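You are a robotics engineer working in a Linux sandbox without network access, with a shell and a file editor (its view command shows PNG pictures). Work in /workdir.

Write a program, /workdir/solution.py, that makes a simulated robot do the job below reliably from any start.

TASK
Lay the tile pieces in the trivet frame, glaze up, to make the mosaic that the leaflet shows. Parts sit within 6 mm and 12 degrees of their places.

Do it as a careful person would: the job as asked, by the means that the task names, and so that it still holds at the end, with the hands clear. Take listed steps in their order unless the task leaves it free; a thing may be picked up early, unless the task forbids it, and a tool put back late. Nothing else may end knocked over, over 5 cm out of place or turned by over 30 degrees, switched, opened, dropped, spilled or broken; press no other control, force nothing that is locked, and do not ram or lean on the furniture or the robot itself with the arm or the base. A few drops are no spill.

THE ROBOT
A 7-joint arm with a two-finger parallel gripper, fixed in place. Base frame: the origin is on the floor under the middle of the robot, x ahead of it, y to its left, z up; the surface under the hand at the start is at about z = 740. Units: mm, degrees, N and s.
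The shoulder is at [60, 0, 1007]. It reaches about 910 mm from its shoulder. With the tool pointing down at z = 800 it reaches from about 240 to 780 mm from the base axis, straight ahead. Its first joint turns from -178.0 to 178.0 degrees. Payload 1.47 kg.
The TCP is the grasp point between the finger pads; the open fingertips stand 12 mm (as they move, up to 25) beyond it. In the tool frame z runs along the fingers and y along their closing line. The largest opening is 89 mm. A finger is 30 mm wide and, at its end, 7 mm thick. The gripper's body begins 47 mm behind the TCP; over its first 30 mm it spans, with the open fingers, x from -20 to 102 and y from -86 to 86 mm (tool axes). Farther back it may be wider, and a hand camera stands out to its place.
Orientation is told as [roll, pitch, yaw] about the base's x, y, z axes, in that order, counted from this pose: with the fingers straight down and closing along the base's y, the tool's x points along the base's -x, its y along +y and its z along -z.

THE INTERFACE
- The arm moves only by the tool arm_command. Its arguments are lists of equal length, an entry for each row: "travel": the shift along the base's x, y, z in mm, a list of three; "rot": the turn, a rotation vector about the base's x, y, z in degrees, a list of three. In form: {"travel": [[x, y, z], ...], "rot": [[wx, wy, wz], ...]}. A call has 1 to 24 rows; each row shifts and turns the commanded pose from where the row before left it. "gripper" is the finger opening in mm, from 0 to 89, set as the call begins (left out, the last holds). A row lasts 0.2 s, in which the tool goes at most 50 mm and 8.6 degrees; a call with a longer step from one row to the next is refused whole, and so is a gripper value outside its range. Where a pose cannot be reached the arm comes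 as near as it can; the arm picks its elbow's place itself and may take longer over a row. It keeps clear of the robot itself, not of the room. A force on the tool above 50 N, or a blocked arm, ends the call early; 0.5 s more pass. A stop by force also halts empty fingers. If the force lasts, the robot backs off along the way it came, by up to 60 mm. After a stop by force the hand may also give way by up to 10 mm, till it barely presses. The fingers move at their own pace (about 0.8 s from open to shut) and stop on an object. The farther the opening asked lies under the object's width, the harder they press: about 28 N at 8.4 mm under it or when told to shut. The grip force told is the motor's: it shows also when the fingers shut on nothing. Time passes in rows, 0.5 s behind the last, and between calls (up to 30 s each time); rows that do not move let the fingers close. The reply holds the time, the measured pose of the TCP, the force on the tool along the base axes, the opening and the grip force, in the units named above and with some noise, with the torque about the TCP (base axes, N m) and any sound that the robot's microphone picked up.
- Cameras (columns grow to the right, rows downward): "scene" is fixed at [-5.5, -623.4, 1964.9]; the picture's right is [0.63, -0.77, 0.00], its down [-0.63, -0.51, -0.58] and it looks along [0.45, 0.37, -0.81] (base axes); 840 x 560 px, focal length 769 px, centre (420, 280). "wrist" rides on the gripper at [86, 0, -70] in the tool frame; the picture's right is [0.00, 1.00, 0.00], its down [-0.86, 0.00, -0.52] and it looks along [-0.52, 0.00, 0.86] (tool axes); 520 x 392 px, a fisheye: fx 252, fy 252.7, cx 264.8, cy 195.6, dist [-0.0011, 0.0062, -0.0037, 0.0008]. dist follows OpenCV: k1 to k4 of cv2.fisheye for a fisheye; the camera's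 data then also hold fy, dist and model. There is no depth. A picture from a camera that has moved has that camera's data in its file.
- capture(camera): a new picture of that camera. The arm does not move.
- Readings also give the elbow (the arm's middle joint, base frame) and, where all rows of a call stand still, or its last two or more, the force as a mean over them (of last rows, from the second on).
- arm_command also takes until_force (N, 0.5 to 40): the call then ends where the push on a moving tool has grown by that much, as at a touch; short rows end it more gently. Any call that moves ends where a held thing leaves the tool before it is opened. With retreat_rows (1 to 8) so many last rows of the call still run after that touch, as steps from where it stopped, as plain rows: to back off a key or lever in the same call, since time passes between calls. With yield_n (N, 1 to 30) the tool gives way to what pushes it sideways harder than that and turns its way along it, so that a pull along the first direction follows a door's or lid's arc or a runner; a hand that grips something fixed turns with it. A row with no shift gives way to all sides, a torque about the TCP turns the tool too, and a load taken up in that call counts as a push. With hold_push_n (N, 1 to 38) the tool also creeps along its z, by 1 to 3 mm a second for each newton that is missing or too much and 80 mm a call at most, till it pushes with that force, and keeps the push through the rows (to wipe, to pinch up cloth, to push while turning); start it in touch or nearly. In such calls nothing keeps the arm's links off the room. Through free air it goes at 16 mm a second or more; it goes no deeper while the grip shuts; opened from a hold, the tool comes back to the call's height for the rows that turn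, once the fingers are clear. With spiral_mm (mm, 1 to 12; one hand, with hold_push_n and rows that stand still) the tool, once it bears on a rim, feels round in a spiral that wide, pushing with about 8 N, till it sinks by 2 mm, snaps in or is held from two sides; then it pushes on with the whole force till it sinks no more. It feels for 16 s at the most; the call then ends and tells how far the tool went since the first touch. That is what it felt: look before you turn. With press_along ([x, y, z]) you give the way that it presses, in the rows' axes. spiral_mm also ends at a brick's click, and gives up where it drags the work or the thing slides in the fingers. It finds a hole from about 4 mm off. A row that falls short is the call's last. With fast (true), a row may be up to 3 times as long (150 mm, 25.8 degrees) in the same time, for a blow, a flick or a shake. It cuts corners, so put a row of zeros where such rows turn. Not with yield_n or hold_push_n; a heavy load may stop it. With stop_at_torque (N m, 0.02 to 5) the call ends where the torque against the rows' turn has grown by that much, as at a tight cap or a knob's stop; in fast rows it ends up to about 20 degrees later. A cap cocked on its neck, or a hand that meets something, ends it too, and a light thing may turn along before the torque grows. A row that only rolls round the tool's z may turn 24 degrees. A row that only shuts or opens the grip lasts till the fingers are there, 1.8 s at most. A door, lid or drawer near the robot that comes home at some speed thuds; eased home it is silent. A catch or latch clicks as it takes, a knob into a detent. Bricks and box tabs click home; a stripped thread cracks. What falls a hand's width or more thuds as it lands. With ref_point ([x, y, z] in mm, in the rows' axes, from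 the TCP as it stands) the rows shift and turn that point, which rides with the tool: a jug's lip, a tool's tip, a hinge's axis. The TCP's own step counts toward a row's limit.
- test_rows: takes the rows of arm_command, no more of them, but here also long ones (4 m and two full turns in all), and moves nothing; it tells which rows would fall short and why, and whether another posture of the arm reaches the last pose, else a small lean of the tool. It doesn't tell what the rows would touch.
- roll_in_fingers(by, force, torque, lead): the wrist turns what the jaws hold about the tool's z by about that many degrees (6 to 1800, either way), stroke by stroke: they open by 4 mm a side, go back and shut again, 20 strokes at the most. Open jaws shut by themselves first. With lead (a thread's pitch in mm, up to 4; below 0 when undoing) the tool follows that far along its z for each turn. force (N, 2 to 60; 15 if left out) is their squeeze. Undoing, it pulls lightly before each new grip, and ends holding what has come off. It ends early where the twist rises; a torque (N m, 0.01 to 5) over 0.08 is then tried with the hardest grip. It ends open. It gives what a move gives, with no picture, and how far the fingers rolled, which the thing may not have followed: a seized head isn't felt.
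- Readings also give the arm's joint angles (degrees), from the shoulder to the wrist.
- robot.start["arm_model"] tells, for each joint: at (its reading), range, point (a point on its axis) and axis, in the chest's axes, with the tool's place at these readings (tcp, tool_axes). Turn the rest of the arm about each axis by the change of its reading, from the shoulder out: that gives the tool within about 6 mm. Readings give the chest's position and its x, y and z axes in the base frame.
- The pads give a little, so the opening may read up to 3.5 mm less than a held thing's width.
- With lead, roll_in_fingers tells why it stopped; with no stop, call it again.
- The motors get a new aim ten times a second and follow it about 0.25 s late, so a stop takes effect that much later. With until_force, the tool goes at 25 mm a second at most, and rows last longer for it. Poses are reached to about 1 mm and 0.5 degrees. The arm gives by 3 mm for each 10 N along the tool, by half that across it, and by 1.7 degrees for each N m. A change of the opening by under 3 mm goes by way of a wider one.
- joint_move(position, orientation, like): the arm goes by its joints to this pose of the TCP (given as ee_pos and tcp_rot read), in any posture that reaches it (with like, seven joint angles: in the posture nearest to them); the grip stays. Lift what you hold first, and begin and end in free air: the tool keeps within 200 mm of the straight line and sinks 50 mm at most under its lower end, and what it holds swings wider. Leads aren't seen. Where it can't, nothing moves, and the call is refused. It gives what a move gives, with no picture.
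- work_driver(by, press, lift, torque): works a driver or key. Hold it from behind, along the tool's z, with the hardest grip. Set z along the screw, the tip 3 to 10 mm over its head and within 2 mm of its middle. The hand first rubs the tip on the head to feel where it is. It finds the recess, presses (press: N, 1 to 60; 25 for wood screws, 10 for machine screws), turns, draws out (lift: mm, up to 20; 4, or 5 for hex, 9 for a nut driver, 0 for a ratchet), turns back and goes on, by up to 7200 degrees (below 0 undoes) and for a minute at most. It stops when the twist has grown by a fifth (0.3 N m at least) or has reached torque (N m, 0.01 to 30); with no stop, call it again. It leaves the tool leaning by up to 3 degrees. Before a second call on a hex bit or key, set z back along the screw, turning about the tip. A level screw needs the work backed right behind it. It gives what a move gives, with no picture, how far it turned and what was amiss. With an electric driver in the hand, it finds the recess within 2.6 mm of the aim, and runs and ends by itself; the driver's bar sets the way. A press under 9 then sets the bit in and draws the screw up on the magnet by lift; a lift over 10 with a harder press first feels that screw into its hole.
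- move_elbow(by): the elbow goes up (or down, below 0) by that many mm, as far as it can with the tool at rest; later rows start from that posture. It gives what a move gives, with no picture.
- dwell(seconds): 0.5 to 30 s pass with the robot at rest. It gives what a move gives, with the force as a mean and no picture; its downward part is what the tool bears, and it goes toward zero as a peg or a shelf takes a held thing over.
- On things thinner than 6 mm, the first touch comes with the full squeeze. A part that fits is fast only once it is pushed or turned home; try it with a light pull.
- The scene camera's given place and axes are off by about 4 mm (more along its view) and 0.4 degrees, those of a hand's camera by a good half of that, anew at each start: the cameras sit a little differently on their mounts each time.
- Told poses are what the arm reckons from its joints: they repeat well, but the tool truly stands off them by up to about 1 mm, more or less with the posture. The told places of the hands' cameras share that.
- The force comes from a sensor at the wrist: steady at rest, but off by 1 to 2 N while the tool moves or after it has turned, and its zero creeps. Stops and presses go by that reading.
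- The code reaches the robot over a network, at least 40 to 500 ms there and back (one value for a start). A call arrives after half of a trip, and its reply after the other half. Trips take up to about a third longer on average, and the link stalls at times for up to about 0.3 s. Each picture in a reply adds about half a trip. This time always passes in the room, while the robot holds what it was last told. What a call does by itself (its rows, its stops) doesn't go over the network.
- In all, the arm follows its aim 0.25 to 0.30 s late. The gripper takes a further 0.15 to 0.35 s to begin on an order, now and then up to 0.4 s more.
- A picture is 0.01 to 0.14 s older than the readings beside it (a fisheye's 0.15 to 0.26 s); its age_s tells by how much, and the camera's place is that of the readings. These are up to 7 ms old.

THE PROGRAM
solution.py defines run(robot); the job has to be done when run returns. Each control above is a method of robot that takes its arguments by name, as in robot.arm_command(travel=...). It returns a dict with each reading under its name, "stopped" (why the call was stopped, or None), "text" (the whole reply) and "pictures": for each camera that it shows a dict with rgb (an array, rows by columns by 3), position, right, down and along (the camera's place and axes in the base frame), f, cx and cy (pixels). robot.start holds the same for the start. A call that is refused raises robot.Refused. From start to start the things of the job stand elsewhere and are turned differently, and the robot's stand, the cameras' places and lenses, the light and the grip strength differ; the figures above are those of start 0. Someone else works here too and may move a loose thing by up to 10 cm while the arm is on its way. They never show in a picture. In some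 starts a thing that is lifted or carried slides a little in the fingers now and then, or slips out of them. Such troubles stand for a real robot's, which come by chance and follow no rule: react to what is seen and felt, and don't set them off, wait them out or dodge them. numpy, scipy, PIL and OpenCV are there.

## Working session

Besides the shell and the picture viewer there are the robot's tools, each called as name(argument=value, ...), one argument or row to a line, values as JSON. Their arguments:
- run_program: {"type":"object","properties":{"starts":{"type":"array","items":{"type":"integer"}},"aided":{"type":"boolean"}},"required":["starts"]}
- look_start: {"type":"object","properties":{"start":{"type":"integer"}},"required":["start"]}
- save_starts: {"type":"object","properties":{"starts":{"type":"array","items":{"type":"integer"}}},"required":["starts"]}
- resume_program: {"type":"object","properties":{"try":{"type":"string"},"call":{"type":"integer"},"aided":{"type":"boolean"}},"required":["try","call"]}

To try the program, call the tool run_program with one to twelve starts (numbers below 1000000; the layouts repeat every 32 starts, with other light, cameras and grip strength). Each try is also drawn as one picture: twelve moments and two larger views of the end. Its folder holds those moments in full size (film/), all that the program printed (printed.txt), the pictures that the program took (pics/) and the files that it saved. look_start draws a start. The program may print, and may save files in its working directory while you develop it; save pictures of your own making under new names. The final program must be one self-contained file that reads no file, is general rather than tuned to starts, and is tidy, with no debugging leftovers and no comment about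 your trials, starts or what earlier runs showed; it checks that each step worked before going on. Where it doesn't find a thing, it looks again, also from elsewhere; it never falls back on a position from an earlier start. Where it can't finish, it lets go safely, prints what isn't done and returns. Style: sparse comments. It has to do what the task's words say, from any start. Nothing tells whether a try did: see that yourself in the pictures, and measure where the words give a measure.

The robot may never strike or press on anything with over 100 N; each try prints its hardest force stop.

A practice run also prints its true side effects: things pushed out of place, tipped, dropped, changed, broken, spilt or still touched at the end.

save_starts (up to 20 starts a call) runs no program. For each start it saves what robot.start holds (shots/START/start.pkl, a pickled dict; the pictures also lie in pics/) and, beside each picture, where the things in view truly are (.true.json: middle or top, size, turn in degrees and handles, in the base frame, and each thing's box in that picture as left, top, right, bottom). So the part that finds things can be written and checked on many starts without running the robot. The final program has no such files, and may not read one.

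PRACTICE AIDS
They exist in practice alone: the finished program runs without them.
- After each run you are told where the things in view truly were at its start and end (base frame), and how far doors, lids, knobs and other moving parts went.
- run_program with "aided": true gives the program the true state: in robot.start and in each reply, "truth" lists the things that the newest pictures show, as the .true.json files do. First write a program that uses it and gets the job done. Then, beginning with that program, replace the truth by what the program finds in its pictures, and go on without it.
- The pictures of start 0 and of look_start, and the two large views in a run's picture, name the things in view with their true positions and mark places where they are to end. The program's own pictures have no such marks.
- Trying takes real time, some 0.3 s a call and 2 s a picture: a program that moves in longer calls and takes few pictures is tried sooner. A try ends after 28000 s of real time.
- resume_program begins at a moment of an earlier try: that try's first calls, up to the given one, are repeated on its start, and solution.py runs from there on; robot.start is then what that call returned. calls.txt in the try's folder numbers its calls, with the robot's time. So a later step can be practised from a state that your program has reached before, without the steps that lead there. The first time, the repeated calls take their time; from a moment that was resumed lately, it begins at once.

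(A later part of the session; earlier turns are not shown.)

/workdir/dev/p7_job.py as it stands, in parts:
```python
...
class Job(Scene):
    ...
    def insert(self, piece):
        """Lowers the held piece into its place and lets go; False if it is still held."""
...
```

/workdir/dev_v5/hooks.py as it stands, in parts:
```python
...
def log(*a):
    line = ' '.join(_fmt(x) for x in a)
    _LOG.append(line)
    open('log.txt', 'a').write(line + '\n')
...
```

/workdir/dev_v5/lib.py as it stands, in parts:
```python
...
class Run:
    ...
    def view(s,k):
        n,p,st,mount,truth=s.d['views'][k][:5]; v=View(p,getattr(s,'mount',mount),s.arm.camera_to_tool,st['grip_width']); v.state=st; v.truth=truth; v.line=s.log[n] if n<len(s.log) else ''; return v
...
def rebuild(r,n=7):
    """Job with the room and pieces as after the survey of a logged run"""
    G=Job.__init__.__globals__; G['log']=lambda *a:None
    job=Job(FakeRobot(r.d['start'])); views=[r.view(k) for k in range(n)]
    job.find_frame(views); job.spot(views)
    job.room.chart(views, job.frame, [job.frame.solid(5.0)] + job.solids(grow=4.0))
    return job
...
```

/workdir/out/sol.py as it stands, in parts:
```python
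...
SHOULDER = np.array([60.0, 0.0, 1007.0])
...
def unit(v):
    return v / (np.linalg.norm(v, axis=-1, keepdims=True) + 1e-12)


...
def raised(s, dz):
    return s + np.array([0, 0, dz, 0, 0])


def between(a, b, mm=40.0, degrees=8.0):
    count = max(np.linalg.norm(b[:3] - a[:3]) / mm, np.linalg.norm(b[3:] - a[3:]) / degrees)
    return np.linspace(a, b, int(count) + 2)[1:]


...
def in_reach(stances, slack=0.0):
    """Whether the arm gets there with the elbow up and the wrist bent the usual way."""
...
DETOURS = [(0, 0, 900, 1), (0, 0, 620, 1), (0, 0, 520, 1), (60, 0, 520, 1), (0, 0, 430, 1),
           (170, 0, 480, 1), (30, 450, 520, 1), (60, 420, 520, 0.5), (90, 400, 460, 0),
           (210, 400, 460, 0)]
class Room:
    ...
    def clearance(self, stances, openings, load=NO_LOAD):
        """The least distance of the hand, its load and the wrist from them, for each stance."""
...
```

run_program(
  starts=[32,33,35,36,38,39,40,44,46,47,49,51],
  aided=true,
)

```text
start 32: the program ran to its end; ended at 712 s after 404 calls; force stops 0; side effects: none; picture: runs/022_start32/film.png
truly, at the start (base frame, mm): trivet frame middle [675.0, -90.0, 749.0], turned -90.0 degrees; small tile piece middle [548.0, -176.0, 745.0], turned -61.0 degrees; small tile piece middle [770.0, -460.0, 745.0], turned 113.0 degrees; small tile piece middle [477.0, -120.0, 745.0], turned 113.0 degrees; small tile piece middle [742.0, 61.0, 745.0], turned 72.0 degrees; small tile piece middle [809.0, -153.0, 745.0], turned 50.0 degrees; small tile piece middle [521.0, -28.0, 745.0], turned -83.0 degrees; small tile piece middle [807.0, -75.0, 745.0], turned -107.0 degrees; large tile piece middle [548.0, 184.0, 745.0], turned -87.0 degrees; large tile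 piece middle [644.0, -354.0, 745.0], turned -88.0 degrees; large tile piece middle [802.0, -264.0, 745.0], turned 39.0 degrees; large tile piece middle [657.0, 96.0, 745.0], turned -35.0 degrees; large tile piece middle [709.0, 230.0, 745.0], turned -135.0 degrees; large tile piece middle [507.0, -374.0, 745.0], turned -109.0 degrees; large tile piece middle [679.0, -243.0, 745.0], turned 94.0 degrees
truly, at the end (base frame, mm): trivet frame middle [675.0, -90.0, 749.0], turned -90.0 degrees; small tile piece middle [725.0, -162.0, 757.0], turned -89.0 degrees; small tile piece middle [715.0, -127.0, 757.0], turned -91.0 degrees; small tile piece middle [715.0, -17.0, 757.0], turned -91.0 degrees; small tile piece middle [714.0, -101.0, 757.0], turned -91.0 degrees; small tile piece middle [626.0, -69.0, 757.0], turned -89.0 degrees; small tile piece middle [637.0, -160.0, 757.0], turned -89.0 degrees; small tile piece middle [671.0, -23.0, 757.0], turned -89.0 degrees; large tile piece middle [660.0, -77.0, 757.0], turned -89.0 degrees; large tile piece middle [726.0, -55.0, 757.0], turned -90.0 degrees; large tile piece middle [624.0, -124.0, 757.0], turned -90.0 degrees; large tile piece middle [667.0, -123.0, 757.0], turned -90.0 degrees; large tile piece middle [634.0, -24.0, 757.0], turned -89.0 degrees; large tile piece middle [687.0, -155.0, 757.0], turned -90.0 degrees; large tile piece middle [690.0, -62.0, 757.0], turned -88.0 degrees; knurled valve nut middle [565.0, 325.0, 747.0], turned -90.0 degrees
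14 of 14 pieces lie in their places.
time 711.9 views 115 troubles 6

start 33: the program ran to its end; ended at 538 s after 330 calls; force stops 0; side effects: none; picture: runs/022_start33/film.png
truly, at the start (base frame, mm): trivet frame middle [550.0, 61.0, 749.0], turned -71.0 degrees; small tile piece middle [530.0, 326.0, 745.0], turned 176.0 degrees; small tile piece middle [639.0, -171.0, 745.0], turned 124.0 degrees; small tile piece middle [642.0, -251.0, 745.0], turned 10.0 degrees; small tile piece middle [693.0, 165.0, 745.0], turned -176.0 degrees; small tile piece middle [413.0, -273.0, 745.0], turned -163.0 degrees; small tile piece middle [635.0, 376.0, 745.0], turned 60.0 degrees; small tile piece middle [349.0, 254.0, 745.0], turned 74.0 degrees; large tile piece middle [559.0, 232.0, 745.0], turned 86.0 degrees; large tile piece middle [567.0, -308.0, 745.0], turned -97.0 degrees; large tile piece middle [734.0, 84.0, 745.0], turned -42.0 degrees; large tile piece middle [746.0, 365.0, 745.0], turned 150.0 degrees; large tile piece middle [714.0, -43.0, 745.0], turned -139.0 degrees; large tile piece middle [397.0, -15.0, 745.0], turned -92.0 degrees; large tile piece middle [525.0, -216.0, 745.0], turned 139.0 degrees; crank middle [465.0, -651.0, 750.0], turned -90.0 degrees
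truly, at the end (base frame, mm): trivet frame middle [550.0, 61.0, 749.0], turned -71.0 degrees; small tile piece middle [622.0, 11.0, 757.0], turned -71.0 degrees; small tile piece middle [601.0, 40.0, 757.0], turned -72.0 degrees; small tile piece middle [564.0, 144.0, 757.0], turned -73.0 degrees; small tile piece middle [590.0, 63.0, 757.0], turned -71.0 degrees; small tile piece middle [498.0, 63.0, 757.0], turned -69.0 degrees; small tile piece middle [538.0, -18.0, 757.0], turned -69.0 degrees; small tile piece middle [524.0, 123.0, 757.0], turned -72.0 degrees; large tile piece middle [531.0, 68.0, 757.0], turned -71.0 degrees; large tile piece middle [586.0, 112.0, 757.0], turned -71.0 degrees; large tile piece middle [513.0, 13.0, 757.0], turned -71.0 degrees; large tile piece middle [553.0, 28.0, 757.0], turned -70.0 degrees; large tile piece middle [489.0, 109.0, 757.0], turned -72.0 degrees; large tile piece middle [584.0, 4.0, 757.0], turned -72.0 degrees; large tile piece middle [556.0, 92.0, 757.0], turned -72.0 degrees
14 of 14 pieces lie in their places.
time 538.0 views 89 troubles 1

start 35: the program ran to its end; ended at 539 s after 313 calls; force stops 0; side effects: none; picture: runs/022_start35/film.png
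truly, at the start (base frame, mm): trivet frame middle [587.0, -72.0, 749.0], turned -178.0 degrees; small tile piece middle [431.0, 107.0, 745.0], turned -121.0 degrees; small tile piece middle [529.0, -256.0, 745.0], turned 65.0 degrees; small tile piece middle [746.0, -48.0, 745.0], turned -180.0 degrees; small tile piece middle [604.0, 233.0, 745.0], turned -9.0 degrees; small tile piece middle [436.0, -183.0, 745.0], turned -41.0 degrees; small tile piece middle [533.0, 66.0, 745.0], turned -71.0 degrees; small tile piece middle [702.0, 227.0, 745.0], turned -126.0 degrees; large tile piece middle [438.0, 359.0, 745.0], turned 103.0 degrees; large tile piece middle [680.0, -229.0, 745.0], turned -131.0 degrees; large tile piece middle [815.0, -273.0, 745.0], turned -68.0 degrees; large tile piece middle [541.0, 318.0, 745.0], turned -94.0 degrees; large tile piece middle [535.0, 187.0, 745.0], turned 75.0 degrees; large tile piece middle [726.0, 124.0, 745.0], turned -105.0 degrees; large tile piece middle [533.0, -380.0, 745.0], turned 84.0 degrees
truly, at the end (base frame, mm): trivet frame middle [587.0, -72.0, 749.0], turned -178.0 degrees; small tile piece middle [519.0, -126.0, 757.0], turned -177.0 degrees; small tile piece middle [554.0, -117.0, 757.0], turned -178.0 degrees; small tile piece middle [662.0, -109.0, 757.0], turned -180.0 degrees; small tile piece middle [579.0, -110.0, 757.0], turned -177.0 degrees; small tile piece middle [604.0, -23.0, 757.0], turned -177.0 degrees; small tile piece middle [517.0, -39.0, 757.0], turned -175.0 degrees; small tile piece middle [655.0, -65.0, 757.0], turned -178.0 degrees; large tile piece middle [600.0, -57.0, 757.0], turned -176.0 degrees; large tile piece middle [626.0, -121.0, 757.0], turned -177.0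 degrees; large tile piece middle [554.0, -22.0, 757.0], turned -177.0 degrees; large tile piece middle [556.0, -66.0, 757.0], turned -176.0 degrees; large tile piece middle [651.0, -27.0, 757.0], turned -179.0 degrees; large tile piece middle [523.0, -89.0, 757.0], turned -177.0 degrees; large tile piece middle [617.0, -84.0, 757.0], turned -176.0 degrees
14 of 14 pieces lie in their places.
time 539.1 views 87 troubles 1

start 36: the program ran to its end; ended at 504 s after 327 calls; force stops 0; side effects: none; picture: runs/022_start36/film.png
truly, at the start (base frame, mm): trivet frame middle [611.0, -53.0, 749.0], turned -88.0 degrees; small tile piece middle [440.0, -112.0, 745.0], turned 122.0 degrees; small tile piece middle [533.0, -246.0, 745.0], turned 171.0 degrees; small tile piece middle [582.0, 109.0, 745.0], turned 145.0 degrees; small tile piece middle [739.0, 227.0, 745.0], turned -99.0 degrees; small tile piece middle [696.0, -383.0, 745.0], turned 75.0 degrees; small tile piece middle [505.0, 94.0, 745.0], turned 96.0 degrees; small tile piece middle [678.0, 114.0, 745.0], turned -143.0 degrees; large tile piece middle [590.0, 251.0, 745.0], turned 86.0 degrees; large tile piece middle [619.0, -364.0, 745.0], turned -141.0 degrees; large tile piece middle [731.0, -233.0, 745.0], turned 113.0 degrees; large tile piece middle [769.0, 108.0, 745.0], turned -72.0 degrees; large tile piece middle [376.0, 216.0, 745.0], turned 99.0 degrees; large tile piece middle [748.0, 5.0, 745.0], turned 37.0 degrees; large tile piece middle [617.0, -205.0, 745.0], turned -3.0 degrees; spout middle [677.0, 375.0, 826.0], turned 0.0 degrees
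truly, at the end (base frame, mm): trivet frame middle [611.0, -53.0, 749.0], turned -88.0 degrees; small tile piece middle [664.0, -122.0, 757.0], turned -88.0 degrees; small tile piece middle [654.0, -87.0, 757.0], turned -89.0 degrees; small tile piece middle [648.0, 22.0, 757.0], turned -88.0 degrees; small tile piece middle [650.0, -63.0, 757.0], turned -88.0 degrees; small tile piece middle [561.0, -35.0, 757.0], turned -87.0 degrees; small tile piece middle [575.0, -124.0, 757.0], turned -86.0 degrees; small tile piece middle [604.0, 15.0, 757.0], turned -88.0 degrees; large tile piece middle [595.0, -40.0, 757.0], turned -87.0 degrees; large tile piece middle [659.0, -14.0, 757.0], turned -87.0 degrees; large tile piece middle [561.0, -87.0, 757.0], turned -88.0 degrees; large tile piece middle [605.0, -86.0, 757.0], turned -87.0 degrees; large tile piece middle [566.0, 12.0, 757.0], turned -86.0 degrees; large tile piece middle [627.0, -118.0, 757.0], turned -87.0 degrees; large tile piece middle [625.0, -24.0, 757.0], turned -86.0 degrees; knurled valve nut middle [515.0, 375.0, 747.0], turned -90.0 degrees
14 of 14 pieces lie in their places.
time 503.9 views 90 troubles 1

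start 38: the program ran to its end; ended at 937 s after 494 calls; force stops 0; side effects: none; picture: runs/022_start38/film.png
truly, at the start (base frame, mm): trivet frame middle [756.0, -20.0, 749.0], turned 173.0 degrees; small tile piece middle [615.0, 194.0, 745.0], turned -4.0 degrees; small tile piece middle [543.0, -280.0, 745.0], turned -90.0 degrees; small tile piece middle [521.0, -110.0, 745.0], turned -173.0 degrees; small tile piece middle [783.0, 206.0, 745.0], turned 104.0 degrees; small tile piece middle [692.0, -146.0, 745.0], turned -174.0 degrees; small tile piece middle [455.0, 62.0, 745.0], turned 81.0 degrees; small tile piece middle [565.0, 341.0, 745.0], turned -163.0 degrees; large tile piece middle [688.0, 253.0, 745.0], turned 59.0 degrees; large tile piece middle [592.0, -9.0, 745.0], turned 154.0 degrees; large tile piece middle [832.0, -257.0, 745.0], turned -38.0 degrees; large tile piece middle [795.0, 131.0, 745.0], turned 73.0 degrees; large tile piece middle [592.0, 89.0, 745.0], turned -53.0 degrees; large tile piece middle [821.0, -346.0, 745.0], turned -85.0 degrees; large tile piece middle [723.0, -279.0, 745.0], turned -120.0 degrees
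truly, at the end (base frame, mm): trivet frame middle [756.0, -20.0, 749.0], turned 173.0 degrees; small tile piece middle [831.0, 21.0, 757.0], turned -7.0 degrees; small tile piece middle [796.0, 16.0, 757.0], turned -8.0 degrees; small tile piece middle [688.0, 29.0, 757.0], turned -9.0 degrees; small tile piece middle [770.0, 17.0, 757.0], turned -9.0 degrees; small tile piece middle [731.0, -67.0, 757.0], turned -6.0 degrees; small tile piece middle [820.0, -67.0, 757.0], turned -7.0 degrees; small tile piece middle [689.0, -16.0, 757.0], turned -8.0 degrees; large tile piece middle [741.0, -33.0, 757.0], turned -6.0 degrees; large tile piece middle [727.0, 34.0, 757.0], turned -7.0 degrees; large tile piece middle [780.0, -73.0, 757.0], turned -7.0 degrees; large tile piece middle [787.0, -32.0, 757.0], turned -7.0 degrees; large tile piece middle [686.0, -54.0, 757.0], turned -8.0 degrees; large tile piece middle [823.0, -16.0, 757.0], turned -8.0 degrees; large tile piece middle [730.0, -2.0, 757.0], turned -7.0 degrees
14 of 14 pieces lie in their places.
time 936.9 views 136 troubles 4

start 39: the program ran to its end; ended at 439 s after 292 calls; force stops 0; side effects: none; picture: runs/022_start39/film.png
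truly, at the start (base frame, mm): trivet frame middle [482.0, -12.0, 749.0], turned 11.0 degrees; small tile piece middle [452.0, 136.0, 745.0], turned 123.0 degrees; small tile piece middle [672.0, -154.0, 745.0], turned -108.0 degrees; small tile piece middle [745.0, 31.0, 745.0], turned -41.0 degrees; small tile piece middle [755.0, 127.0, 745.0], turned 174.0 degrees; small tile piece middle [574.0, -152.0, 745.0], turned -7.0 degrees; small tile piece middle [464.0, 218.0, 745.0], turned -26.0 degrees; small tile piece middle [640.0, -88.0, 745.0], turned -92.0 degrees; large tile piece middle [663.0, 218.0, 745.0], turned 25.0 degrees; large tile piece middle [719.0, -50.0, 745.0], turned 3.0 degrees; large tile piece middle [618.0, -350.0, 745.0], turned 131.0 degrees; large tile piece middle [646.0, 61.0, 745.0], turned -92.0 degrees; large tile piece middle [676.0, 138.0, 745.0], turned 106.0 degrees; large tile piece middle [664.0, -252.0, 745.0], turned 59.0 degrees; large tile piece middle [542.0, -229.0, 745.0], turned -45.0 degrees; knurled valve nut middle [515.0, 375.0, 747.0], turned -90.0 degrees
truly, at the end (base frame, mm): trivet frame middle [482.0, -12.0, 749.0], turned 11.0 degrees; small tile piece middle [422.0, -75.0, 757.0], turned -168.0 degrees; small tile piece middle [455.0, -60.0, 757.0], turned -170.0 degrees; small tile piece middle [562.0, -36.0, 757.0], turned -170.0 degrees; small tile piece middle [479.0, -52.0, 757.0], turned -170.0 degrees; small tile piece middle [489.0, 38.0, 757.0], turned -167.0 degrees; small tile piece middle [406.0, 11.0, 757.0], turned -167.0 degrees; small tile piece middle [547.0, 5.0, 757.0], turned -171.0 degrees; large tile piece middle [492.0, 4.0, 757.0], turned -169.0 degrees; large tile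 piece middle [526.0, -53.0, 757.0], turned -169.0 degrees; large tile piece middle [440.0, 31.0, 757.0], turned -168.0 degrees; large tile piece middle [448.0, -11.0, 757.0], turned -167.0 degrees; large tile piece middle [538.0, 42.0, 757.0], turned -168.0 degrees; large tile piece middle [420.0, -37.0, 757.0], turned -168.0 degrees; large tile piece middle [513.0, -21.0, 757.0], turned -170.0 degrees; knurled valve nut middle [515.0, 375.0, 747.0], turned -90.0 degrees
14 of 14 pieces lie in their places.
time 438.7 views 82 troubles 0

start 40: the program ran to its end; ended at 600 s after 359 calls; force stops 0; side effects: none; picture: runs/022_start40/film.png
truly, at the start (base frame, mm): trivet frame middle [625.0, 60.0, 749.0], turned -90.0 degrees; small tile piece middle [471.0, -3.0, 745.0], turned -17.0 degrees; small tile piece middle [656.0, -174.0, 745.0], turned 156.0 degrees; small tile piece middle [563.0, -77.0, 745.0], turned 99.0 degrees; small tile piece middle [721.0, 195.0, 745.0], turned -78.0 degrees; small tile piece middle [673.0, -254.0, 745.0], turned 4.0 degrees; small tile piece middle [622.0, 231.0, 745.0], turned 109.0 degrees; small tile piece middle [455.0, 159.0, 745.0], turned 163.0 degrees; large tile piece middle [569.0, 403.0, 745.0], turned -179.0 degrees; large tile piece middle [368.0, -192.0, 745.0], turned -174.0 degrees; large tile piece middle [770.0, -109.0, 745.0], turned -169.0 degrees; large tile piece middle [739.0, 290.0, 745.0], turned -68.0 degrees; large tile piece middle [753.0, 4.0, 745.0], turned 29.0 degrees; large tile piece middle [795.0, -294.0, 745.0], turned -142.0 degrees; large tile piece middle [581.0, -344.0, 745.0], turned -83.0 degrees; knurled valve nut middle [515.0, 475.0, 747.0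], turned -90.0 degrees
truly, at the end (base frame, mm): trivet frame middle [625.0, 60.0, 749.0], turned -90.0 degrees; small tile piece middle [677.0, -9.0, 757.0], turned -89.0 degrees; small tile piece middle [668.0, 25.0, 757.0], turned -91.0 degrees; small tile piece middle [665.0, 135.0, 757.0], turned -91.0 degrees; small tile piece middle [664.0, 49.0, 757.0], turned -90.0 degrees; small tile piece middle [576.0, 79.0, 757.0], turned -89.0 degrees; small tile piece middle [587.0, -9.0, 757.0], turned -88.0 degrees; small tile piece middle [620.0, 128.0, 757.0], turned -91.0 degrees; large tile piece middle [611.0, 74.0, 757.0], turned -90.0 degrees; large tile piece middle [675.0, 96.0, 757.0], turned -90.0 degrees; large tile piece middle [575.0, 27.0, 757.0], turned -91.0 degrees; large tile piece middle [618.0, 29.0, 757.0], turned -89.0 degrees; large tile piece middle [582.0, 125.0, 757.0], turned -91.0 degrees; large tile piece middle [639.0, -6.0, 757.0], turned -90.0 degrees; large tile piece middle [640.0, 88.0, 757.0], turned -91.0 degrees
14 of 14 pieces lie in their places.
time 599.7 views 100 troubles 3

start 44: the program ran to its end; ended at 422 s after 282 calls; force stops 0; side effects: none; picture: runs/022_start44/film.png
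truly, at the start (base frame, mm): trivet frame middle [629.0, 151.0, 749.0], turned -92.0 degrees; small tile piece middle [667.0, 423.0, 745.0], turned -18.0 degrees; small tile piece middle [463.0, 129.0, 745.0], turned -51.0 degrees; small tile piece middle [674.0, -172.0, 745.0], turned 138.0 degrees; small tile piece middle [772.0, 105.0, 745.0], turned 176.0 degrees; small tile piece middle [478.0, -6.0, 745.0], turned -59.0 degrees; small tile piece middle [435.0, 320.0, 745.0], turned -17.0 degrees; small tile piece middle [501.0, 209.0, 745.0], turned 16.0 degrees; large tile piece middle [366.0, 447.0, 745.0], turned 13.0 degrees; large tile piece middle [590.0, -47.0, 745.0], turned 180.0 degrees; large tile piece middle [748.0, -45.0, 745.0], turned -159.0 degrees; large tile piece middle [756.0, 333.0, 745.0], turned -95.0 degrees; large tile piece middle [769.0, 207.0, 745.0], turned -26.0 degrees; large tile piece middle [615.0, 332.0, 745.0], turned 139.0 degrees; large tile piece middle [363.0, -71.0, 745.0], turned -71.0 degrees
truly, at the end (base frame, mm): trivet frame middle [629.0, 151.0, 749.0], turned -92.0 degrees; small tile piece middle [678.0, 79.0, 757.0], turned -92.0 degrees; small tile piece middle [671.0, 111.0, 757.0], turned -92.0 degrees; small tile piece middle [670.0, 224.0, 757.0], turned -93.0 degrees; small tile piece middle [667.0, 139.0, 757.0], turned -91.0 degrees; small tile piece middle [582.0, 172.0, 757.0], turned -91.0 degrees; small tile piece middle [588.0, 83.0, 757.0], turned -89.0 degrees; small tile piece middle [627.0, 219.0, 757.0], turned -91.0 degrees; large tile piece middle [614.0, 165.0, 757.0], turned -92.0 degrees; large tile piece middle [680.0, 186.0, 757.0], turned -91.0 degrees; large tile piece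 middle [576.0, 121.0, 757.0], turned -93.0 degrees; large tile piece middle [621.0, 119.0, 757.0], turned -92.0 degrees; large tile piece middle [589.0, 219.0, 757.0], turned -92.0 degrees; large tile piece middle [639.0, 85.0, 757.0], turned -91.0 degrees; large tile piece middle [645.0, 181.0, 757.0], turned -91.0 degrees
14 of 14 pieces lie in their places.
time 422.2 views 82 troubles 0

start 46: the program ran to its end; ended at 505 s after 332 calls; force stops 0; side effects: none; picture: runs/022_start46/film.png
truly, at the start (base frame, mm): trivet frame middle [544.0, -38.0, 749.0], turned -94.0 degrees; small tile piece middle [723.0, 16.0, 745.0], turned 4.0 degrees; small tile piece middle [811.0, -323.0, 745.0], turned -176.0 degrees; small tile piece middle [422.0, -220.0, 745.0], turned 157.0 degrees; small tile piece middle [343.0, 145.0, 745.0], turned 137.0 degrees; small tile piece middle [480.0, -293.0, 745.0], turned 167.0 degrees; small tile piece middle [394.0, 22.0, 745.0], turned -86.0 degrees; small tile piece middle [708.0, 147.0, 745.0], turned 170.0 degrees; large tile piece middle [576.0, 266.0, 745.0], turned -130.0 degrees; large tile piece middle [687.0, -353.0, 745.0], turned 68.0 degrees; large tile piece middle [777.0, -409.0, 745.0], turned -52.0 degrees; large tile piece middle [701.0, 270.0, 745.0], turned 177.0 degrees; large tile piece middle [701.0, -118.0, 745.0], turned 120.0 degrees; large tile piece middle [583.0, -293.0, 745.0], turned 93.0 degrees; large tile piece middle [676.0, -229.0, 745.0], turned -135.0 degrees
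truly, at the end (base frame, mm): trivet frame middle [568.0, 25.0, 749.0], turned -95.0 degrees; small tile piece middle [613.0, -51.0, 757.0], turned -95.0 degrees; small tile piece middle [607.0, -14.0, 757.0], turned -97.0 degrees; small tile piece middle [614.0, 94.0, 757.0], turned -95.0 degrees; small tile piece middle [606.0, 11.0, 757.0], turned -96.0 degrees; small tile piece middle [522.0, 48.0, 757.0], turned -94.0 degrees; small tile piece middle [525.0, -40.0, 757.0], turned -93.0 degrees; small tile piece middle [570.0, 93.0, 757.0], turned -96.0 degrees; large tile piece middle [555.0, 41.0, 757.0], turned -94.0 degrees; large tile piece middle [622.0, 56.0, 757.0], turned -95.0 degrees; large tile piece middle [516.0, -2.0, 757.0], turned -95.0 degrees; large tile piece middle [558.0, -7.0, 757.0], turned -95.0 degrees; large tile piece middle [534.0, 94.0, 757.0], turned -95.0 degrees; large tile piece middle [576.0, -41.0, 757.0], turned -95.0 degrees; large tile piece middle [586.0, 52.0, 757.0], turned -96.0 degrees; knurled valve nut middle [515.0, 375.0, 747.0], turned -90.0 degrees
14 of 14 pieces lie in their places.
time 505.1 views 94 troubles 1

start 47: the program ran to its end; ended at 507 s after 303 calls; force stops 0; side effects: none; picture: runs/022_start47/film.png
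truly, at the start (base frame, mm): trivet frame middle [597.0, 28.0, 749.0], turned -91.0 degrees; small tile piece middle [609.0, 186.0, 745.0], turned -83.0 degrees; small tile piece middle [456.0, -163.0, 745.0], turned -50.0 degrees; small tile piece middle [384.0, -37.0, 745.0], turned -100.0 degrees; small tile piece middle [733.0, 81.0, 745.0], turned 113.0 degrees; small tile piece middle [661.0, -332.0, 745.0], turned -119.0 degrees; small tile piece middle [476.0, 285.0, 745.0], turned -151.0 degrees; small tile piece middle [486.0, 199.0, 745.0], turned -73.0 degrees; large tile piece middle [772.0, 304.0, 745.0], turned -2.0 degrees; large tile piece middle [671.0, -167.0, 745.0], turned 79.0 degrees; large tile piece middle [580.0, -162.0, 745.0], turned -134.0 degrees; large tile piece middle [755.0, 156.0, 745.0], turned -96.0 degrees; large tile piece middle [367.0, 54.0, 745.0], turned 48.0 degrees; large tile piece middle [763.0, -282.0, 745.0], turned 10.0 degrees; large tile piece middle [527.0, -263.0, 745.0], turned -56.0 degrees
truly, at the end (base frame, mm): trivet frame middle [597.0, 28.0, 749.0], turned -91.0 degrees; small tile piece middle [648.0, -45.0, 757.0], turned -91.0 degrees; small tile piece middle [639.0, -10.0, 757.0], turned -91.0 degrees; small tile piece middle [638.0, 100.0, 757.0], turned -93.0 degrees; small tile piece middle [635.0, 14.0, 757.0], turned -92.0 degrees; small tile piece middle [549.0, 48.0, 757.0], turned -89.0 degrees; small tile piece middle [559.0, -41.0, 757.0], turned -90.0 degrees; small tile piece middle [595.0, 95.0, 757.0], turned -90.0 degrees; large tile piece middle [582.0, 41.0, 757.0], turned -90.0 degrees; large tile piece middle [649.0, 61.0, 757.0], turned -92.0 degrees; large tile piece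 middle [547.0, -4.0, 757.0], turned -90.0 degrees; large tile piece middle [589.0, -4.0, 757.0], turned -90.0 degrees; large tile piece middle [557.0, 95.0, 757.0], turned -91.0 degrees; large tile piece middle [610.0, -38.0, 757.0], turned -91.0 degrees; large tile piece middle [613.0, 55.0, 757.0], turned -89.0 degrees
14 of 14 pieces lie in their places.
time 507.3 views 85 troubles 0

start 49: the program ran to its end; ended at 519 s after 315 calls; force stops 0; side effects: none; picture: runs/022_start49/film.png
truly, at the start (base frame, mm): trivet frame middle [675.0, 110.0, 749.0], turned -90.0 degrees; small tile piece middle [803.0, 190.0, 745.0], turned 82.0 degrees; small tile piece middle [557.0, -62.0, 745.0], turned 81.0 degrees; small tile piece middle [729.0, -163.0, 745.0], turned 175.0 degrees; small tile piece middle [733.0, 405.0, 745.0], turned 165.0 degrees; small tile piece middle [800.0, 59.0, 745.0], turned 141.0 degrees; small tile piece middle [476.0, 363.0, 745.0], turned 79.0 degrees; small tile piece middle [606.0, 279.0, 745.0], turned 1.0 degrees; large tile piece middle [459.0, 246.0, 745.0], turned 173.0 degrees; large tile piece middle [574.0, -229.0, 745.0], turned -40.0 degrees; large tile piece middle [758.0, -49.0, 745.0], turned 129.0 degrees; large tile piece middle [731.0, 318.0, 745.0], turned -44.0 degrees; large tile piece middle [437.0, 151.0, 745.0], turned 101.0 degrees; large tile piece middle [542.0, 110.0, 745.0], turned 169.0 degrees; large tile piece middle [651.0, -109.0, 745.0], turned 159.0 degrees
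truly, at the end (base frame, mm): trivet frame middle [675.0, 110.0, 749.0], turned -90.0 degrees; small tile piece middle [727.0, 39.0, 757.0], turned -90.0 degrees; small tile piece middle [717.0, 74.0, 757.0], turned -90.0 degrees; small tile piece middle [714.0, 184.0, 757.0], turned -92.0 degrees; small tile piece middle [714.0, 98.0, 757.0], turned -90.0 degrees; small tile piece middle [627.0, 128.0, 757.0], turned -89.0 degrees; small tile piece middle [637.0, 40.0, 757.0], turned -89.0 degrees; small tile piece middle [671.0, 178.0, 757.0], turned -90.0 degrees; large tile piece middle [661.0, 123.0, 757.0], turned -90.0 degrees; large tile piece middle [726.0, 146.0, 757.0], turned -89.0 degrees; large tile piece middle [626.0, 77.0, 757.0], turned -89.0 degrees; large tile piece middle [668.0, 78.0, 757.0], turned -90.0 degrees; large tile piece middle [633.0, 176.0, 757.0], turned -89.0 degrees; large tile piece middle [688.0, 44.0, 757.0], turned -90.0 degrees; large tile piece middle [690.0, 139.0, 757.0], turned -90.0 degrees
solution.py:892: RuntimeWarning: divide by zero encountered in divide
  edge = np.nan_to_num(np.hypot(*np.gradient(value, axis=(1, 2)))) / value
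14 of 14 pieces lie in their places.
time 519.2 views 86 troubles 0

start 51: the program ran to its end; ended at 726 s after 440 calls; force stops 0; side effects: none; picture: runs/022_start51/film.png
truly, at the start (base frame, mm): trivet frame middle [721.0, -34.0, 749.0], turned -163.0 degrees; small tile piece middle [466.0, 236.0, 745.0], turned 121.0 degrees; small tile piece middle [788.0, -250.0, 745.0], turned -164.0 degrees; small tile piece middle [623.0, -320.0, 745.0], turned 154.0 degrees; small tile piece middle [750.0, 154.0, 745.0], turned -70.0 degrees; small tile piece middle [492.0, -6.0, 745.0], turned -32.0 degrees; small tile piece middle [514.0, 122.0, 745.0], turned 85.0 degrees; small tile piece middle [603.0, 135.0, 745.0], turned 102.0 degrees; large tile piece middle [723.0, 392.0, 745.0], turned 63.0 degrees; large tile piece middle [703.0, -229.0, 745.0], turned 33.0 degrees; large tile piece middle [629.0, -204.0, 745.0], turned -82.0 degrees; large tile piece middle [735.0, 266.0, 745.0], turned 147.0 degrees; large tile piece middle [569.0, 374.0, 745.0], turned -97.0 degrees; large tile piece middle [416.0, -1.0, 745.0], turned -175.0 degrees; large tile piece middle [487.0, -182.0, 745.0], turned -89.0 degrees
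truly, at the end (base frame, mm): trivet frame middle [721.0, -34.0, 749.0], turned -163.0 degrees; small tile piece middle [667.0, -103.0, 757.0], turned -164.0 degrees; small tile piece middle [700.0, -86.0, 757.0], turned -164.0 degrees; small tile piece middle [804.0, -48.0, 757.0], turned -163.0 degrees; small tile piece middle [724.0, -73.0, 757.0], turned -163.0 degrees; small tile piece middle [725.0, 19.0, 757.0], turned -162.0 degrees; small tile piece middle [645.0, -18.0, 757.0], turned -162.0 degrees; small tile piece middle [785.0, -11.0, 757.0], turned -163.0 degrees; large tile piece middle [730.0, -16.0, 757.0], turned -162.0 degrees; large tile piece middle [771.0, -71.0, 757.0], turned -162.0 degrees; large tile piece middle [675.0, 6.0, 757.0], turned -162.0 degrees; large tile piece middle [688.0, -36.0, 757.0], turned -162.0 degrees; large tile piece middle [772.0, 25.0, 757.0], turned -162.0 degrees; large tile piece middle [662.0, -67.0, 757.0], turned -164.0 degrees; large tile piece middle [754.0, -38.0, 757.0], turned -162.0 degrees
14 of 14 pieces lie in their places.
time 725.5 views 109 troubles 4
```

```bash
cd /workdir; ls runs/022_start32 | head -20; for s in 32 33 35 36 38 40 46 51; do echo == $s; grep -B4 -A0 'TROUBLE' runs/022_start$s/log.txt | grep -v '#view\|^--\|gaps' | cut -c1-150; done
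```

```text
calls.txt
film
film.png
log.pkl
log.txt
pics
printed.txt
solution.py
== 32
  there [0.11 -0.05 0.21 0.12 -0.10]
  grip -0.17 24.50 [0.11 0.05 0.41 -0.18 -0.10] [0.20 0.00 0.40]
  held 1.00 0.88 [0.11 -0.28 -0.19] [0.03 0.45 0.17] slope 0.62
  TROUBLE stopped in row 1: the held thing left the tool; the commanded pose is now the measured one
  frame 0.97 106 [-0.44 -0.31] 0.20 0.25
  seat small white piece 1.00 drift [0.74 -2.89] -2.07 off 3.52
small blue piece 259.40
  TROUBLE there is no clear way
  examine [[0.95 False 736.53 60.92 749.73 0.64]]
small blue piece 267.40
  TROUBLE there is no clear way
  examine [[1.00 False 736.34 61.04 749.30 0.84]]
small blue piece 277.60
  TROUBLE there is no clear way
  there [-0.65 -0.62 -0.38 -0.08 -0.10]
  grip -0.21 25.40 [-0.65 -0.52 -0.28 -0.08 -0.10] [0.10 -0.20 0.50]
  held 1.00 0.89 [-0.06 0.69 -0.27] [0.00 0.17 0.01] slope 0.34
  TROUBLE stopped in row 8: the held thing left the tool; the commanded pose is now the measured one
  hover [697.67 226.51 768.37 -111.07 -15.00] 47.60 True 0.84 fit 1.00 True [0.43 0.31]
  there [-0.46 0.50 0.73 0.03 -0.30]
  grip -0.00 24.60 [-0.56 0.40 0.63 -0.50 -0.30] [0.10 0.00 -0.20]
  TROUBLE stopped in row 6: the held thing left the tool; the commanded pose is now the measured one
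== 33
  hover [533.78 -221.13 769.30 -16.49 0.00] 43.23 True 1.44 fit 1.00 True [0.70 0.28]
  there [0.31 0.14 -0.60 0.01 0.10]
  grip -0.13 24.60 [0.31 0.14 -0.30 0.01 0.20] [0.00 0.20 0.70]
  TROUBLE stopped in row 6: the held thing left the tool; the commanded pose is now the measured one
== 35
  hover [535.69 316.44 766.91 110.39 0.00] 62.30 True 0.24 fit 1.00 True [0.37 0.00]
  there [0.43 -0.35 0.69 0.21 0.00]
  grip -10.00 1.90 [0.53 0.15 4.29 0.21 0.00] [-1.10 -1.00 7.30]
  TROUBLE the fingers shut on nothing
== 36
  there [-0.74 1.04 0.82 0.02 0.20]
  grip 0.41 22.40 [-0.34 1.14 2.82 -0.07 0.30] [-0.60 -0.20 3.20]
  held 0.97 0.79 [0.42 -0.06 0.43] [0.09 1.53 0.79] slope 1.65
  TROUBLE stopped in row 4: the held thing left the tool; the commanded pose is now the measured one
== 38
  there [0.30 0.71 0.71 -0.42 -0.20]
  grip -0.17 28.40 [0.90 -0.29 0.61 -0.42 -0.20] [-0.10 -0.10 0.40]
  held 0.93 0.76 [0.56 0.88 -0.16] [0.04 -0.16 -0.42] slope 0.15
  TROUBLE stopped in row 10: the held thing left the tool; the commanded pose is now the measured one
  hover [663.91 -124.85 770.21 -86.61 12.00] 61.52 False 9.31 fit 1.00 True [0.06 0.26]
  there [0.10 0.01 -0.22 -0.23 0.00]
  grip -7.92 9.60 [1.80 0.51 4.78 -0.18 0.00] [1.00 0.10 5.60]
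  TROUBLE stopped in row 4: the held thing left the tool; the commanded pose is now the measured one
  there [-0.39 -0.08 -0.81 0.09 0.10]
  grip 0.49 27.70 [-0.29 0.02 -0.41 0.09 0.10] [-0.10 -0.10 0.80]
  held 0.87 0.75 [0.98 0.12 -0.01] [-0.00 -0.85 -0.35] slope 0.66
  TROUBLE stopped in row 8: the held thing left the tool; the commanded pose is now the measured one
  there [-0.01 -0.35 0.76 0.09 -0.00]
  grip 0.24 26.80 [0.69 0.25 0.96 0.09 -0.00] [-0.20 -0.10 0.50]
  held 1.00 0.89 [0.79 -0.37 -0.39] [-0.02 0.49 -0.17] slope 0.61
  TROUBLE stopped in row 10: the held thing left the tool; the commanded pose is now the measured one
== 40
  hover [451.12 158.05 769.69 14.42 0.00] 40.33 True 0.72 fit 1.00 True [0.39 0.41]
  there [0.25 -0.30 0.01 -0.22 -0.10]
  grip -11.43 0.00 [0.25 -0.20 0.11 -0.22 -0.10] [-0.10 0.00 0.20]
  TROUBLE the fingers shut on nothing
  hover [478.49 227.49 769.58 -102.93 0.00] 41.54 True 0.24 fit 1.00 True [0.18 0.06]
  there [-0.41 0.27 0.32 0.07 -0.10]
  grip 0.06 23.70 [-0.21 0.27 0.72 0.07 -0.10] [0.30 0.30 0.70]
  TROUBLE stopped in row 6: the held thing left the tool; the commanded pose is now the measured one
  there [-0.71 -0.57 0.09 0.11 0.10]
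  grip -0.09 24.20 [-0.61 -0.57 0.39 -0.39 0.20] [0.40 -0.40 0.60]
  held 0.97 0.87 [-0.30 -0.21 0.07] [0.02 0.73 -0.65] slope 0.92
  TROUBLE stopped in row 7: the held thing left the tool; the commanded pose is now the measured one
== 46
calib 0.03 [553.88 -40.19 740.14] -94.84
  TROUBLE the frame could not be measured
== 51
  there [-0.56 -0.18 0.01 -0.40 0.20]
  grip -0.17 27.90 [-0.56 -0.18 0.21 -0.40 0.20] [0.20 0.10 0.40]
  held 1.00 0.89 [1.07 -0.77 0.17] [-0.03 0.37 -0.11] slope 0.49
  TROUBLE stopped in row 1: the held thing left the tool; the commanded pose is now the measured one
  hover [750.28 156.37 766.86 109.74 0.00] 60.07 True 0.00 fit 1.00 True [1.65 0.22]
  there [-0.07 -0.21 -0.46 0.17 -0.10]
  grip -0.07 27.70 [0.03 -0.21 -0.16 -0.33 -0.10] [0.10 0.00 0.50]
  TROUBLE stopped in row 6: the held thing left the tool; the commanded pose is now the measured one
  hover [495.60 -180.86 768.19 8.51 0.00] 52.48 True 1.84 fit 1.00 True [0.72 0.17]
  there [0.82 -0.25 0.01 0.02 0.00]
  grip -10.58 0.10 [0.82 -0.25 0.11 0.02 0.10] [-0.10 0.10 0.10]
  TROUBLE the fingers shut on nothing
  hover [733.61 265.89 767.41 -44.36 5.00] 57.76 True 0.00 fit 1.00 True [1.30 0.10]
  there [0.50 0.35 0.29 -0.23 0.10]
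  grip 0.14 26.60 [1.30 0.95 2.99 -0.11 0.00] [-0.30 -0.30 2.80]
  TROUBLE stopped in row 4: the held thing left the tool; the commanded pose is now the measured one
```

```bash
cd /workdir && cat > /tmp/g.py <<'E'
import glob,re,numpy as np,sys
rows=[]
for f in sorted(glob.glob('/workdir/runs/01[3-5]_*/log.txt')+glob.glob('/workdir/runs/02[0-9]_*/log.txt')):
    if '/021_' in f: continue
    L=[l.rstrip() for l in open(f) if '#view' not in l]
    name=''
    for i,l in enumerate(L):
        if re.match(r'(large|small) ',l): name=l
        if l.startswith('  grip '):
            num=lambda s:[float(x) for x in re.findall(r'-?\d+\.\d+',s)]
            g=num(l); t=num(L[i-1]); h=num(L[i-2])
            if not L[i-2].startswith('  hover'): 
                j=i-2
                while not L[j].startswith('  hover'): j-=1
                h=num(L[j])
            out='ok'
            for k,m in enumerate(L[i+1:i+12]):
                if re.match(r'(large|small) ',m): break
                if 'TROUBLE' in m: out=('lift' if k==0 else 'later')+(':nothing' if 'nothing' in m else ':left' if 'left' in m or 'slipped' in m else ':other'); break
            rows.append((f.split('/')[-2],name,h[:5],h[5],g[0],g[1],t[2],g[4]-t[2],g[9],out))
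print(len(rows))
from collections import Counter
print(Counter(r[-1] for r in rows))
dz=np.array([r[7] for r in rows]); print(np.percentile(dz,[5,25,50,75,90,95,99]))
for r in rows:
    if r[-1]!='ok' or r[7]>1.0: print(r[0],r[1][:-13][:13].ljust(13),'xy %4.0f %4.0f tilt %3.0f w %.0f'%(r[2][0],r[2][1],r[2][4],r[3]),'dw %5.1f F %4.1f z0 %4.1f dz %4.1f fz %4.1f'%r[4:9],r[9])
E
python /tmp/g.py
```

```text
469
Counter({'ok': 443, 'later:left': 12, 'lift:nothing': 7, 'lift:left': 7})
[0.    0.1   0.2   0.3   0.4   0.5   2.224]
014_start4 large gree    xy  620 -369 tilt   0 w 56 dw -10.4 F  1.6 z0  1.4 dz  4.0 fz  7.5 lift:nothing
015_start10 large gree    xy  595 -158 tilt   0 w 37 dw  -0.3 F 25.7 z0 -0.1 dz  1.3 fz  0.4 ok
015_start10 large yellow  xy  419  240 tilt   0 w 58 dw   0.3 F 27.0 z0  0.5 dz  0.2 fz  0.4 later:left
015_start10 small orange  xy  488  347 tilt   0 w 52 dw   0.2 F 26.6 z0 -0.5 dz  0.1 fz -0.2 lift:left
015_start10 small green   xy  400   43 tilt   0 w 45 dw -10.9 F  0.0 z0  0.4 dz  0.1 fz  0.1 lift:nothing
015_start12 large gree    xy  588  -52 tilt   0 w 56 dw -11.6 F  0.1 z0  0.1 dz  0.1 fz -0.3 lift:nothing
015_start16 large gree    xy  467  -90 tilt   0 w 56 dw   0.0 F 27.6 z0  0.3 dz  0.4 fz  0.8 later:left
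015_start16 small white   xy  651 -178 tilt   0 w 43 dw  -0.2 F 26.2 z0 -0.7 dz  1.3 fz  0.7 ok
015_start16 small teal    xy  557  278 tilt   0 w 42 dw   0.1 F 26.3 z0 -0.5 dz  1.3 fz  0.4 ok
015_start19 large yellow  xy  732  265 tilt   5 w 58 dw   0.2 F 27.0 z0  0.1 dz  2.0 fz  2.6 ok
020_start10 small teal    xy  494   21 tilt   0 w 42 dw  -0.1 F 27.1 z0 -0.7 dz  1.1 fz  0.5 ok
020_start11 large orange  xy  460  312 tilt   0 w 49 dw  -0.1 F 28.2 z0  0.3 dz -0.1 fz  0.2 later:left
020_start13 small yello   xy  707 -101 tilt   0 w 30 dw   0.0 F 21.7 z0 -0.5 dz  1.3 fz  0.5 ok
020_start13 large red     xy  690  218 tilt   0 w 45 dw  -0.1 F 20.7 z0 -0.7 dz  1.3 fz -0.1 later:left
020_start16 large gree    xy  467  -90 tilt   0 w 56 dw   0.0 F 28.3 z0  0.1 dz  1.2 fz  0.9 ok
020_start9 large red     xy  573  354 tilt  -5 w 48 dw -10.9 F  0.1 z0  0.5 dz  5.5 fz  0.6 lift:nothing
022_start32 small white   xy  573 -285 tilt   0 w 43 dw  -0.2 F 24.5 z0  0.2 dz  0.2 fz  0.4 later:left
022_start32 large yellow  xy  647   91 tilt   0 w 43 dw  -0.2 F 25.4 z0 -0.4 dz  0.1 fz  0.5 later:left
022_start32 large red     xy  698  227 tilt -15 w 48 dw  -0.0 F 24.6 z0  0.7 dz -0.1 fz -0.2 lift:left
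022_start33 large white   xy  534 -221 tilt   0 w 43 dw  -0.1 F 24.6 z0 -0.6 dz  0.3 fz  0.7 lift:left
022_start35 large yellow  xy  536  316 tilt   0 w 62 dw -10.0 F  1.9 z0  0.7 dz  3.6 fz  7.3 lift:nothing
022_start36 large orange  xy  598  254 tilt  -5 w 42 dw   0.4 F 22.4 z0  0.8 dz  2.0 fz  3.2 later:left
022_start36 large orange  xy  584  227 tilt   0 w 49 dw  -0.1 F 22.9 z0 -0.9 dz  1.5 fz  1.1 ok
022_start38 small white   xy  548 -279 tilt   5 w 43 dw  -0.2 F 28.4 z0  0.7 dz -0.1 fz  0.4 later:left
022_start38 small white   xy  664 -125 tilt  12 w 62 dw  -7.9 F  9.6 z0 -0.2 dz  5.0 fz  5.6 lift:left
022_start38 small blue    xy  762  198 tilt  12 w 31 dw   0.5 F 27.7 z0 -0.8 dz  0.4 fz  0.8 later:left
022_start38 large yellow  xy  793  133 tilt  15 w 58 dw   0.2 F 26.8 z0  0.8 dz  0.2 fz  0.5 later:left
022_start39 large gree    xy  718  -44 tilt   0 w 56 dw  -0.1 F 27.6 z0 -0.8 dz  1.2 fz  0.4 ok
022_start40 small teal    xy  451  158 tilt   0 w 40 dw -11.4 F  0.0 z0  0.0 dz  0.1 fz  0.2 lift:nothing
022_start40 small teal    xy  478  227 tilt   0 w 42 dw   0.1 F 23.7 z0  0.3 dz  0.4 fz  0.7 lift:left
022_start40 large orange  xy  523  304 tilt   0 w 49 dw  -0.1 F 24.2 z0  0.1 dz  0.3 fz  0.6 later:left
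022_start51 small white   xy  536 -284 tilt   0 w 43 dw  -0.2 F 27.9 z0  0.0 dz  0.2 fz  0.4 later:left
022_start51 small blue    xy  750  156 tilt   0 w 60 dw  -0.1 F 27.7 z0 -0.5 dz  0.3 fz  0.5 lift:left
022_start51 large white   xy  496 -181 tilt   0 w 52 dw -10.6 F  0.1 z0  0.0 dz  0.1 fz  0.1 lift:nothing
022_start51 large yellow  xy  734  266 tilt   5 w 58 dw   0.1 F 26.6 z0  0.3 dz  2.7 fz  2.8 lift:left
```

```bash
cd /workdir && grep -A32 'small blue piece 259.40' runs/022_start32/log.txt | grep -v '#view' | cut -c1-170; cat > /tmp/h.py <<'E'
import glob,re,numpy as np
rows=[]
for f in sorted(glob.glob('/workdir/runs/01[3-5]_*/log.txt')+glob.glob('/workdir/runs/02[02]_*/log.txt')):
    L=[l.rstrip() for l in open(f) if '#view' not in l]
    for i,l in enumerate(L):
        if l.startswith('  down'):
            lift=float(l.split('lift')[1].split()[0])
            for m in L[i+1:i+8]:
                if m.startswith('  seat'):
                    n=[float(x) for x in re.findall(r'-?\d+\.\d+',m)]
                    rows.append((lift,n[0],np.hypot(n[1],n[2]),abs(n[3]),n[4])); break
R=np.array(rows)
for a,b in ((0,1),(1,3),(3,5),(5,6),(6,7),(7,8),(8,10)):
    s=R[(R[:,0]>=a)&(R[:,0]<b)]
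    if len(s): print(a,b,len(s),'bad',(s[:,1]<.7).sum(),'drift',np.percentile(s[:,2],[50,90,100]).round(2),'yaw',np.percentile(s[:,3],[50,90,100]).round(2),'off',np.percentile(s[:,4],[50,90,100]).round(2))
E
python /tmp/h.py
```

```text
small blue piece 259.40
  gaps [2.49 3.12 27.31]
  TROUBLE there is no clear way
small blue piece 259.40
  examine [[0.95 False 736.53 60.92 749.73 0.64]]
small blue piece 267.40
  gaps [2.49 3.12 27.31]
  TROUBLE there is no clear way
small blue piece 270.80
  examine [[1.00 False 736.34 61.04 749.30 0.84]]
small blue piece 277.60
  gaps [2.49 3.12 27.31]
  TROUBLE there is no clear way
small blue piece 277.60
  examine [[0.97 False 735.97 61.04 748.94 1.14]]
small blue piece 285.10
  gaps [2.49 3.12 27.31]
  hover [737.08 53.46 767.23 96.29 40.00] 57.73 False 16.13 fit 1.00 True [0.62 0.04]
small blue piece 288.40
  gaps [2.49 3.12 27.31]
  hover [741.55 59.40 766.56 71.53 0.00] 60.07 True 0.00 fit 1.00 True [0.30 0.17]
  there [0.26 0.20 0.04 0.13 -0.40]
  grip -0.27 26.00 [0.26 0.20 0.54 0.13 -0.40] [0.10 0.10 0.70]
  held 0.93 0.80 [0.11 -0.39 0.16] [-0.02 0.89 0.30] slope 1.02
  held 0.93 0.82 [0.10 -0.02 0.16] [-0.02 0.64 0.21] slope 0.67
  frame 0.88 172 [0.81 0.28] 0.32 0.12
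0 1 100 bad 1 drift [0.76 1.35 2.68] yaw [0.42 0.95 2.31] off [1.03 1.87 2.94]
1 3 13 bad 0 drift [0.98 1.32 1.52] yaw [0.36 1.74 2.51] off [1.31 2.23 2.36]
3 5 156 bad 1 drift [0.89 1.63 2.48] yaw [0.81 1.76 2.81] off [1.46 2.3  3.49]
5 6 98 bad 1 drift [0.88 1.51 2.41] yaw [0.92 1.99 3.6 ] off [1.46 2.62 3.42]
6 7 20 bad 0 drift [0.98 1.77 1.95] yaw [0.84 1.33 3.05] off [1.25 2.24 4.3 ]
7 8 14 bad 0 drift [1.05 1.73 2.12] yaw [0.4  1.26 2.88] off [1.42 2.12 2.47]
8 10 5 bad 0 drift [1.53 1.76 1.79] yaw [0.31 0.94 1.1 ] off [1.7  2.6  2.62]
```

```bash
cd /workdir && grep -B6 -A8 'small blue piece 259.40' runs/022_start32/log.txt | grep '#view'; cat > /tmp/v.py <<'E'
import sys,time; sys.path.insert(0,'/workdir/dev')
from lib import *
np.set_printoptions(precision=1,suppress=True,linewidth=200)
r=Run('022_start32'); job=rebuild(r); room=job.room
k=[i for i,v in enumerate(r.d['views']) if r.log[v[0]-1].startswith('small blue piece 259')][0]-1
for kk in (k,k+2):
    r.arm.state=r.view(kk).state; start=r.arm.stance
    goal=np.array([741.55,59.4,816.56,71.53,0]); print(start,goal,room.clearance(np.array([start,goal]),89.),room.clearance(np.array([start,goal]),73.))
    height=810
    for extra, nearest, farthest, lean_ in DETOURS:
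        inner=[]
        for s in (start, goal):
            out = s[:2] - SHOULDER[:2]
            xy = SHOULDER[:2] + unit(out) * np.clip(np.linalg.norm(out), nearest, farthest)
            inner.append(np.r_[xy, max(s[2], height + extra), s[3], lean_ * s[4]])
        way = [raised(start, max(height - start[2], 0.0)), *inner, raised(goal, max(height - goal[2], 0.0)), goal]
        path = np.vstack([between(p, q, 15.0) for p, q in zip([start] + way, way)])
        c=room.clearance(path,89.); print(extra,nearest,farthest,in_reach(path,4.).mean(),c.min(),path[c.argmin()])
E
python /tmp/v.py
```

```text
    #view 35
    #view 36
    #view 37
    #view 38
    #view 39
[ 638.1 -139.4  819.3   67.3    0.2] [741.5  59.4 816.6  71.5   0. ] [ 73.2 -17. ] [ 73.2 -17. ]
0 0 900 1.0 -17.0 [727.8  32.9 816.9  71.    0. ]
0 0 620 1.0 -37.440000000000055 [677.7  53.8 816.6  71.5   0. ]
0 0 520 1.0 -37.440000000000055 [667.2  52.9 816.6  71.5   0. ]
60 0 520 1.0 -34.0 [673.4  53.5 838.8  71.5   0. ]
0 0 430 1.0 -37.440000000000055 [667.1  52.9 816.6  71.5   0. ]
170 0 480 1.0 -33.120000000000005 [696.4  55.5 852.9  71.5   0. ]
30 450 520 1.0 -34.0 [673.4  53.5 826.3  71.5   0. ]
60 420 520 1.0 -34.0 [673.4  53.5 838.8  71.5   0. ]
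90 400 460 1.0 -34.0 [671.8  53.3 842.6  71.5   0. ]
210 400 460 1.0 -29.53242206473021 [699.   55.7 855.3  71.5   0. ]
[674.5 -18.8 809.5  88.8  39.7] [741.5  59.4 816.6  71.5   0. ] [ 19.8 -17. ] [ 19.8 -17. ]
0 0 900 1.0 -17.0 [732.   48.2 815.6  74.    5.7]
0 0 620 1.0 -37.440000000000055 [677.7  53.8 816.6  71.5   0. ]
0 0 520 1.0 -37.440000000000055 [667.2  52.9 816.6  71.5   0. ]
60 0 520 1.0 -34.0 [673.4  53.5 838.8  71.5   0. ]
0 0 430 1.0 -37.440000000000055 [667.1  52.9 816.6  71.5   0. ]
170 0 480 1.0 -33.120000000000005 [696.4  55.5 852.9  71.5   0. ]
30 450 520 1.0 -34.0 [673.4  53.5 826.3  71.5   0. ]
60 420 520 1.0 -34.0 [673.4  53.5 838.8  71.5   0. ]
90 400 460 1.0 -34.0 [671.8  53.3 842.6  71.5   0. ]
210 400 460 1.0 -29.53242206473021 [699.   55.7 855.3  71.5   0. ]
```

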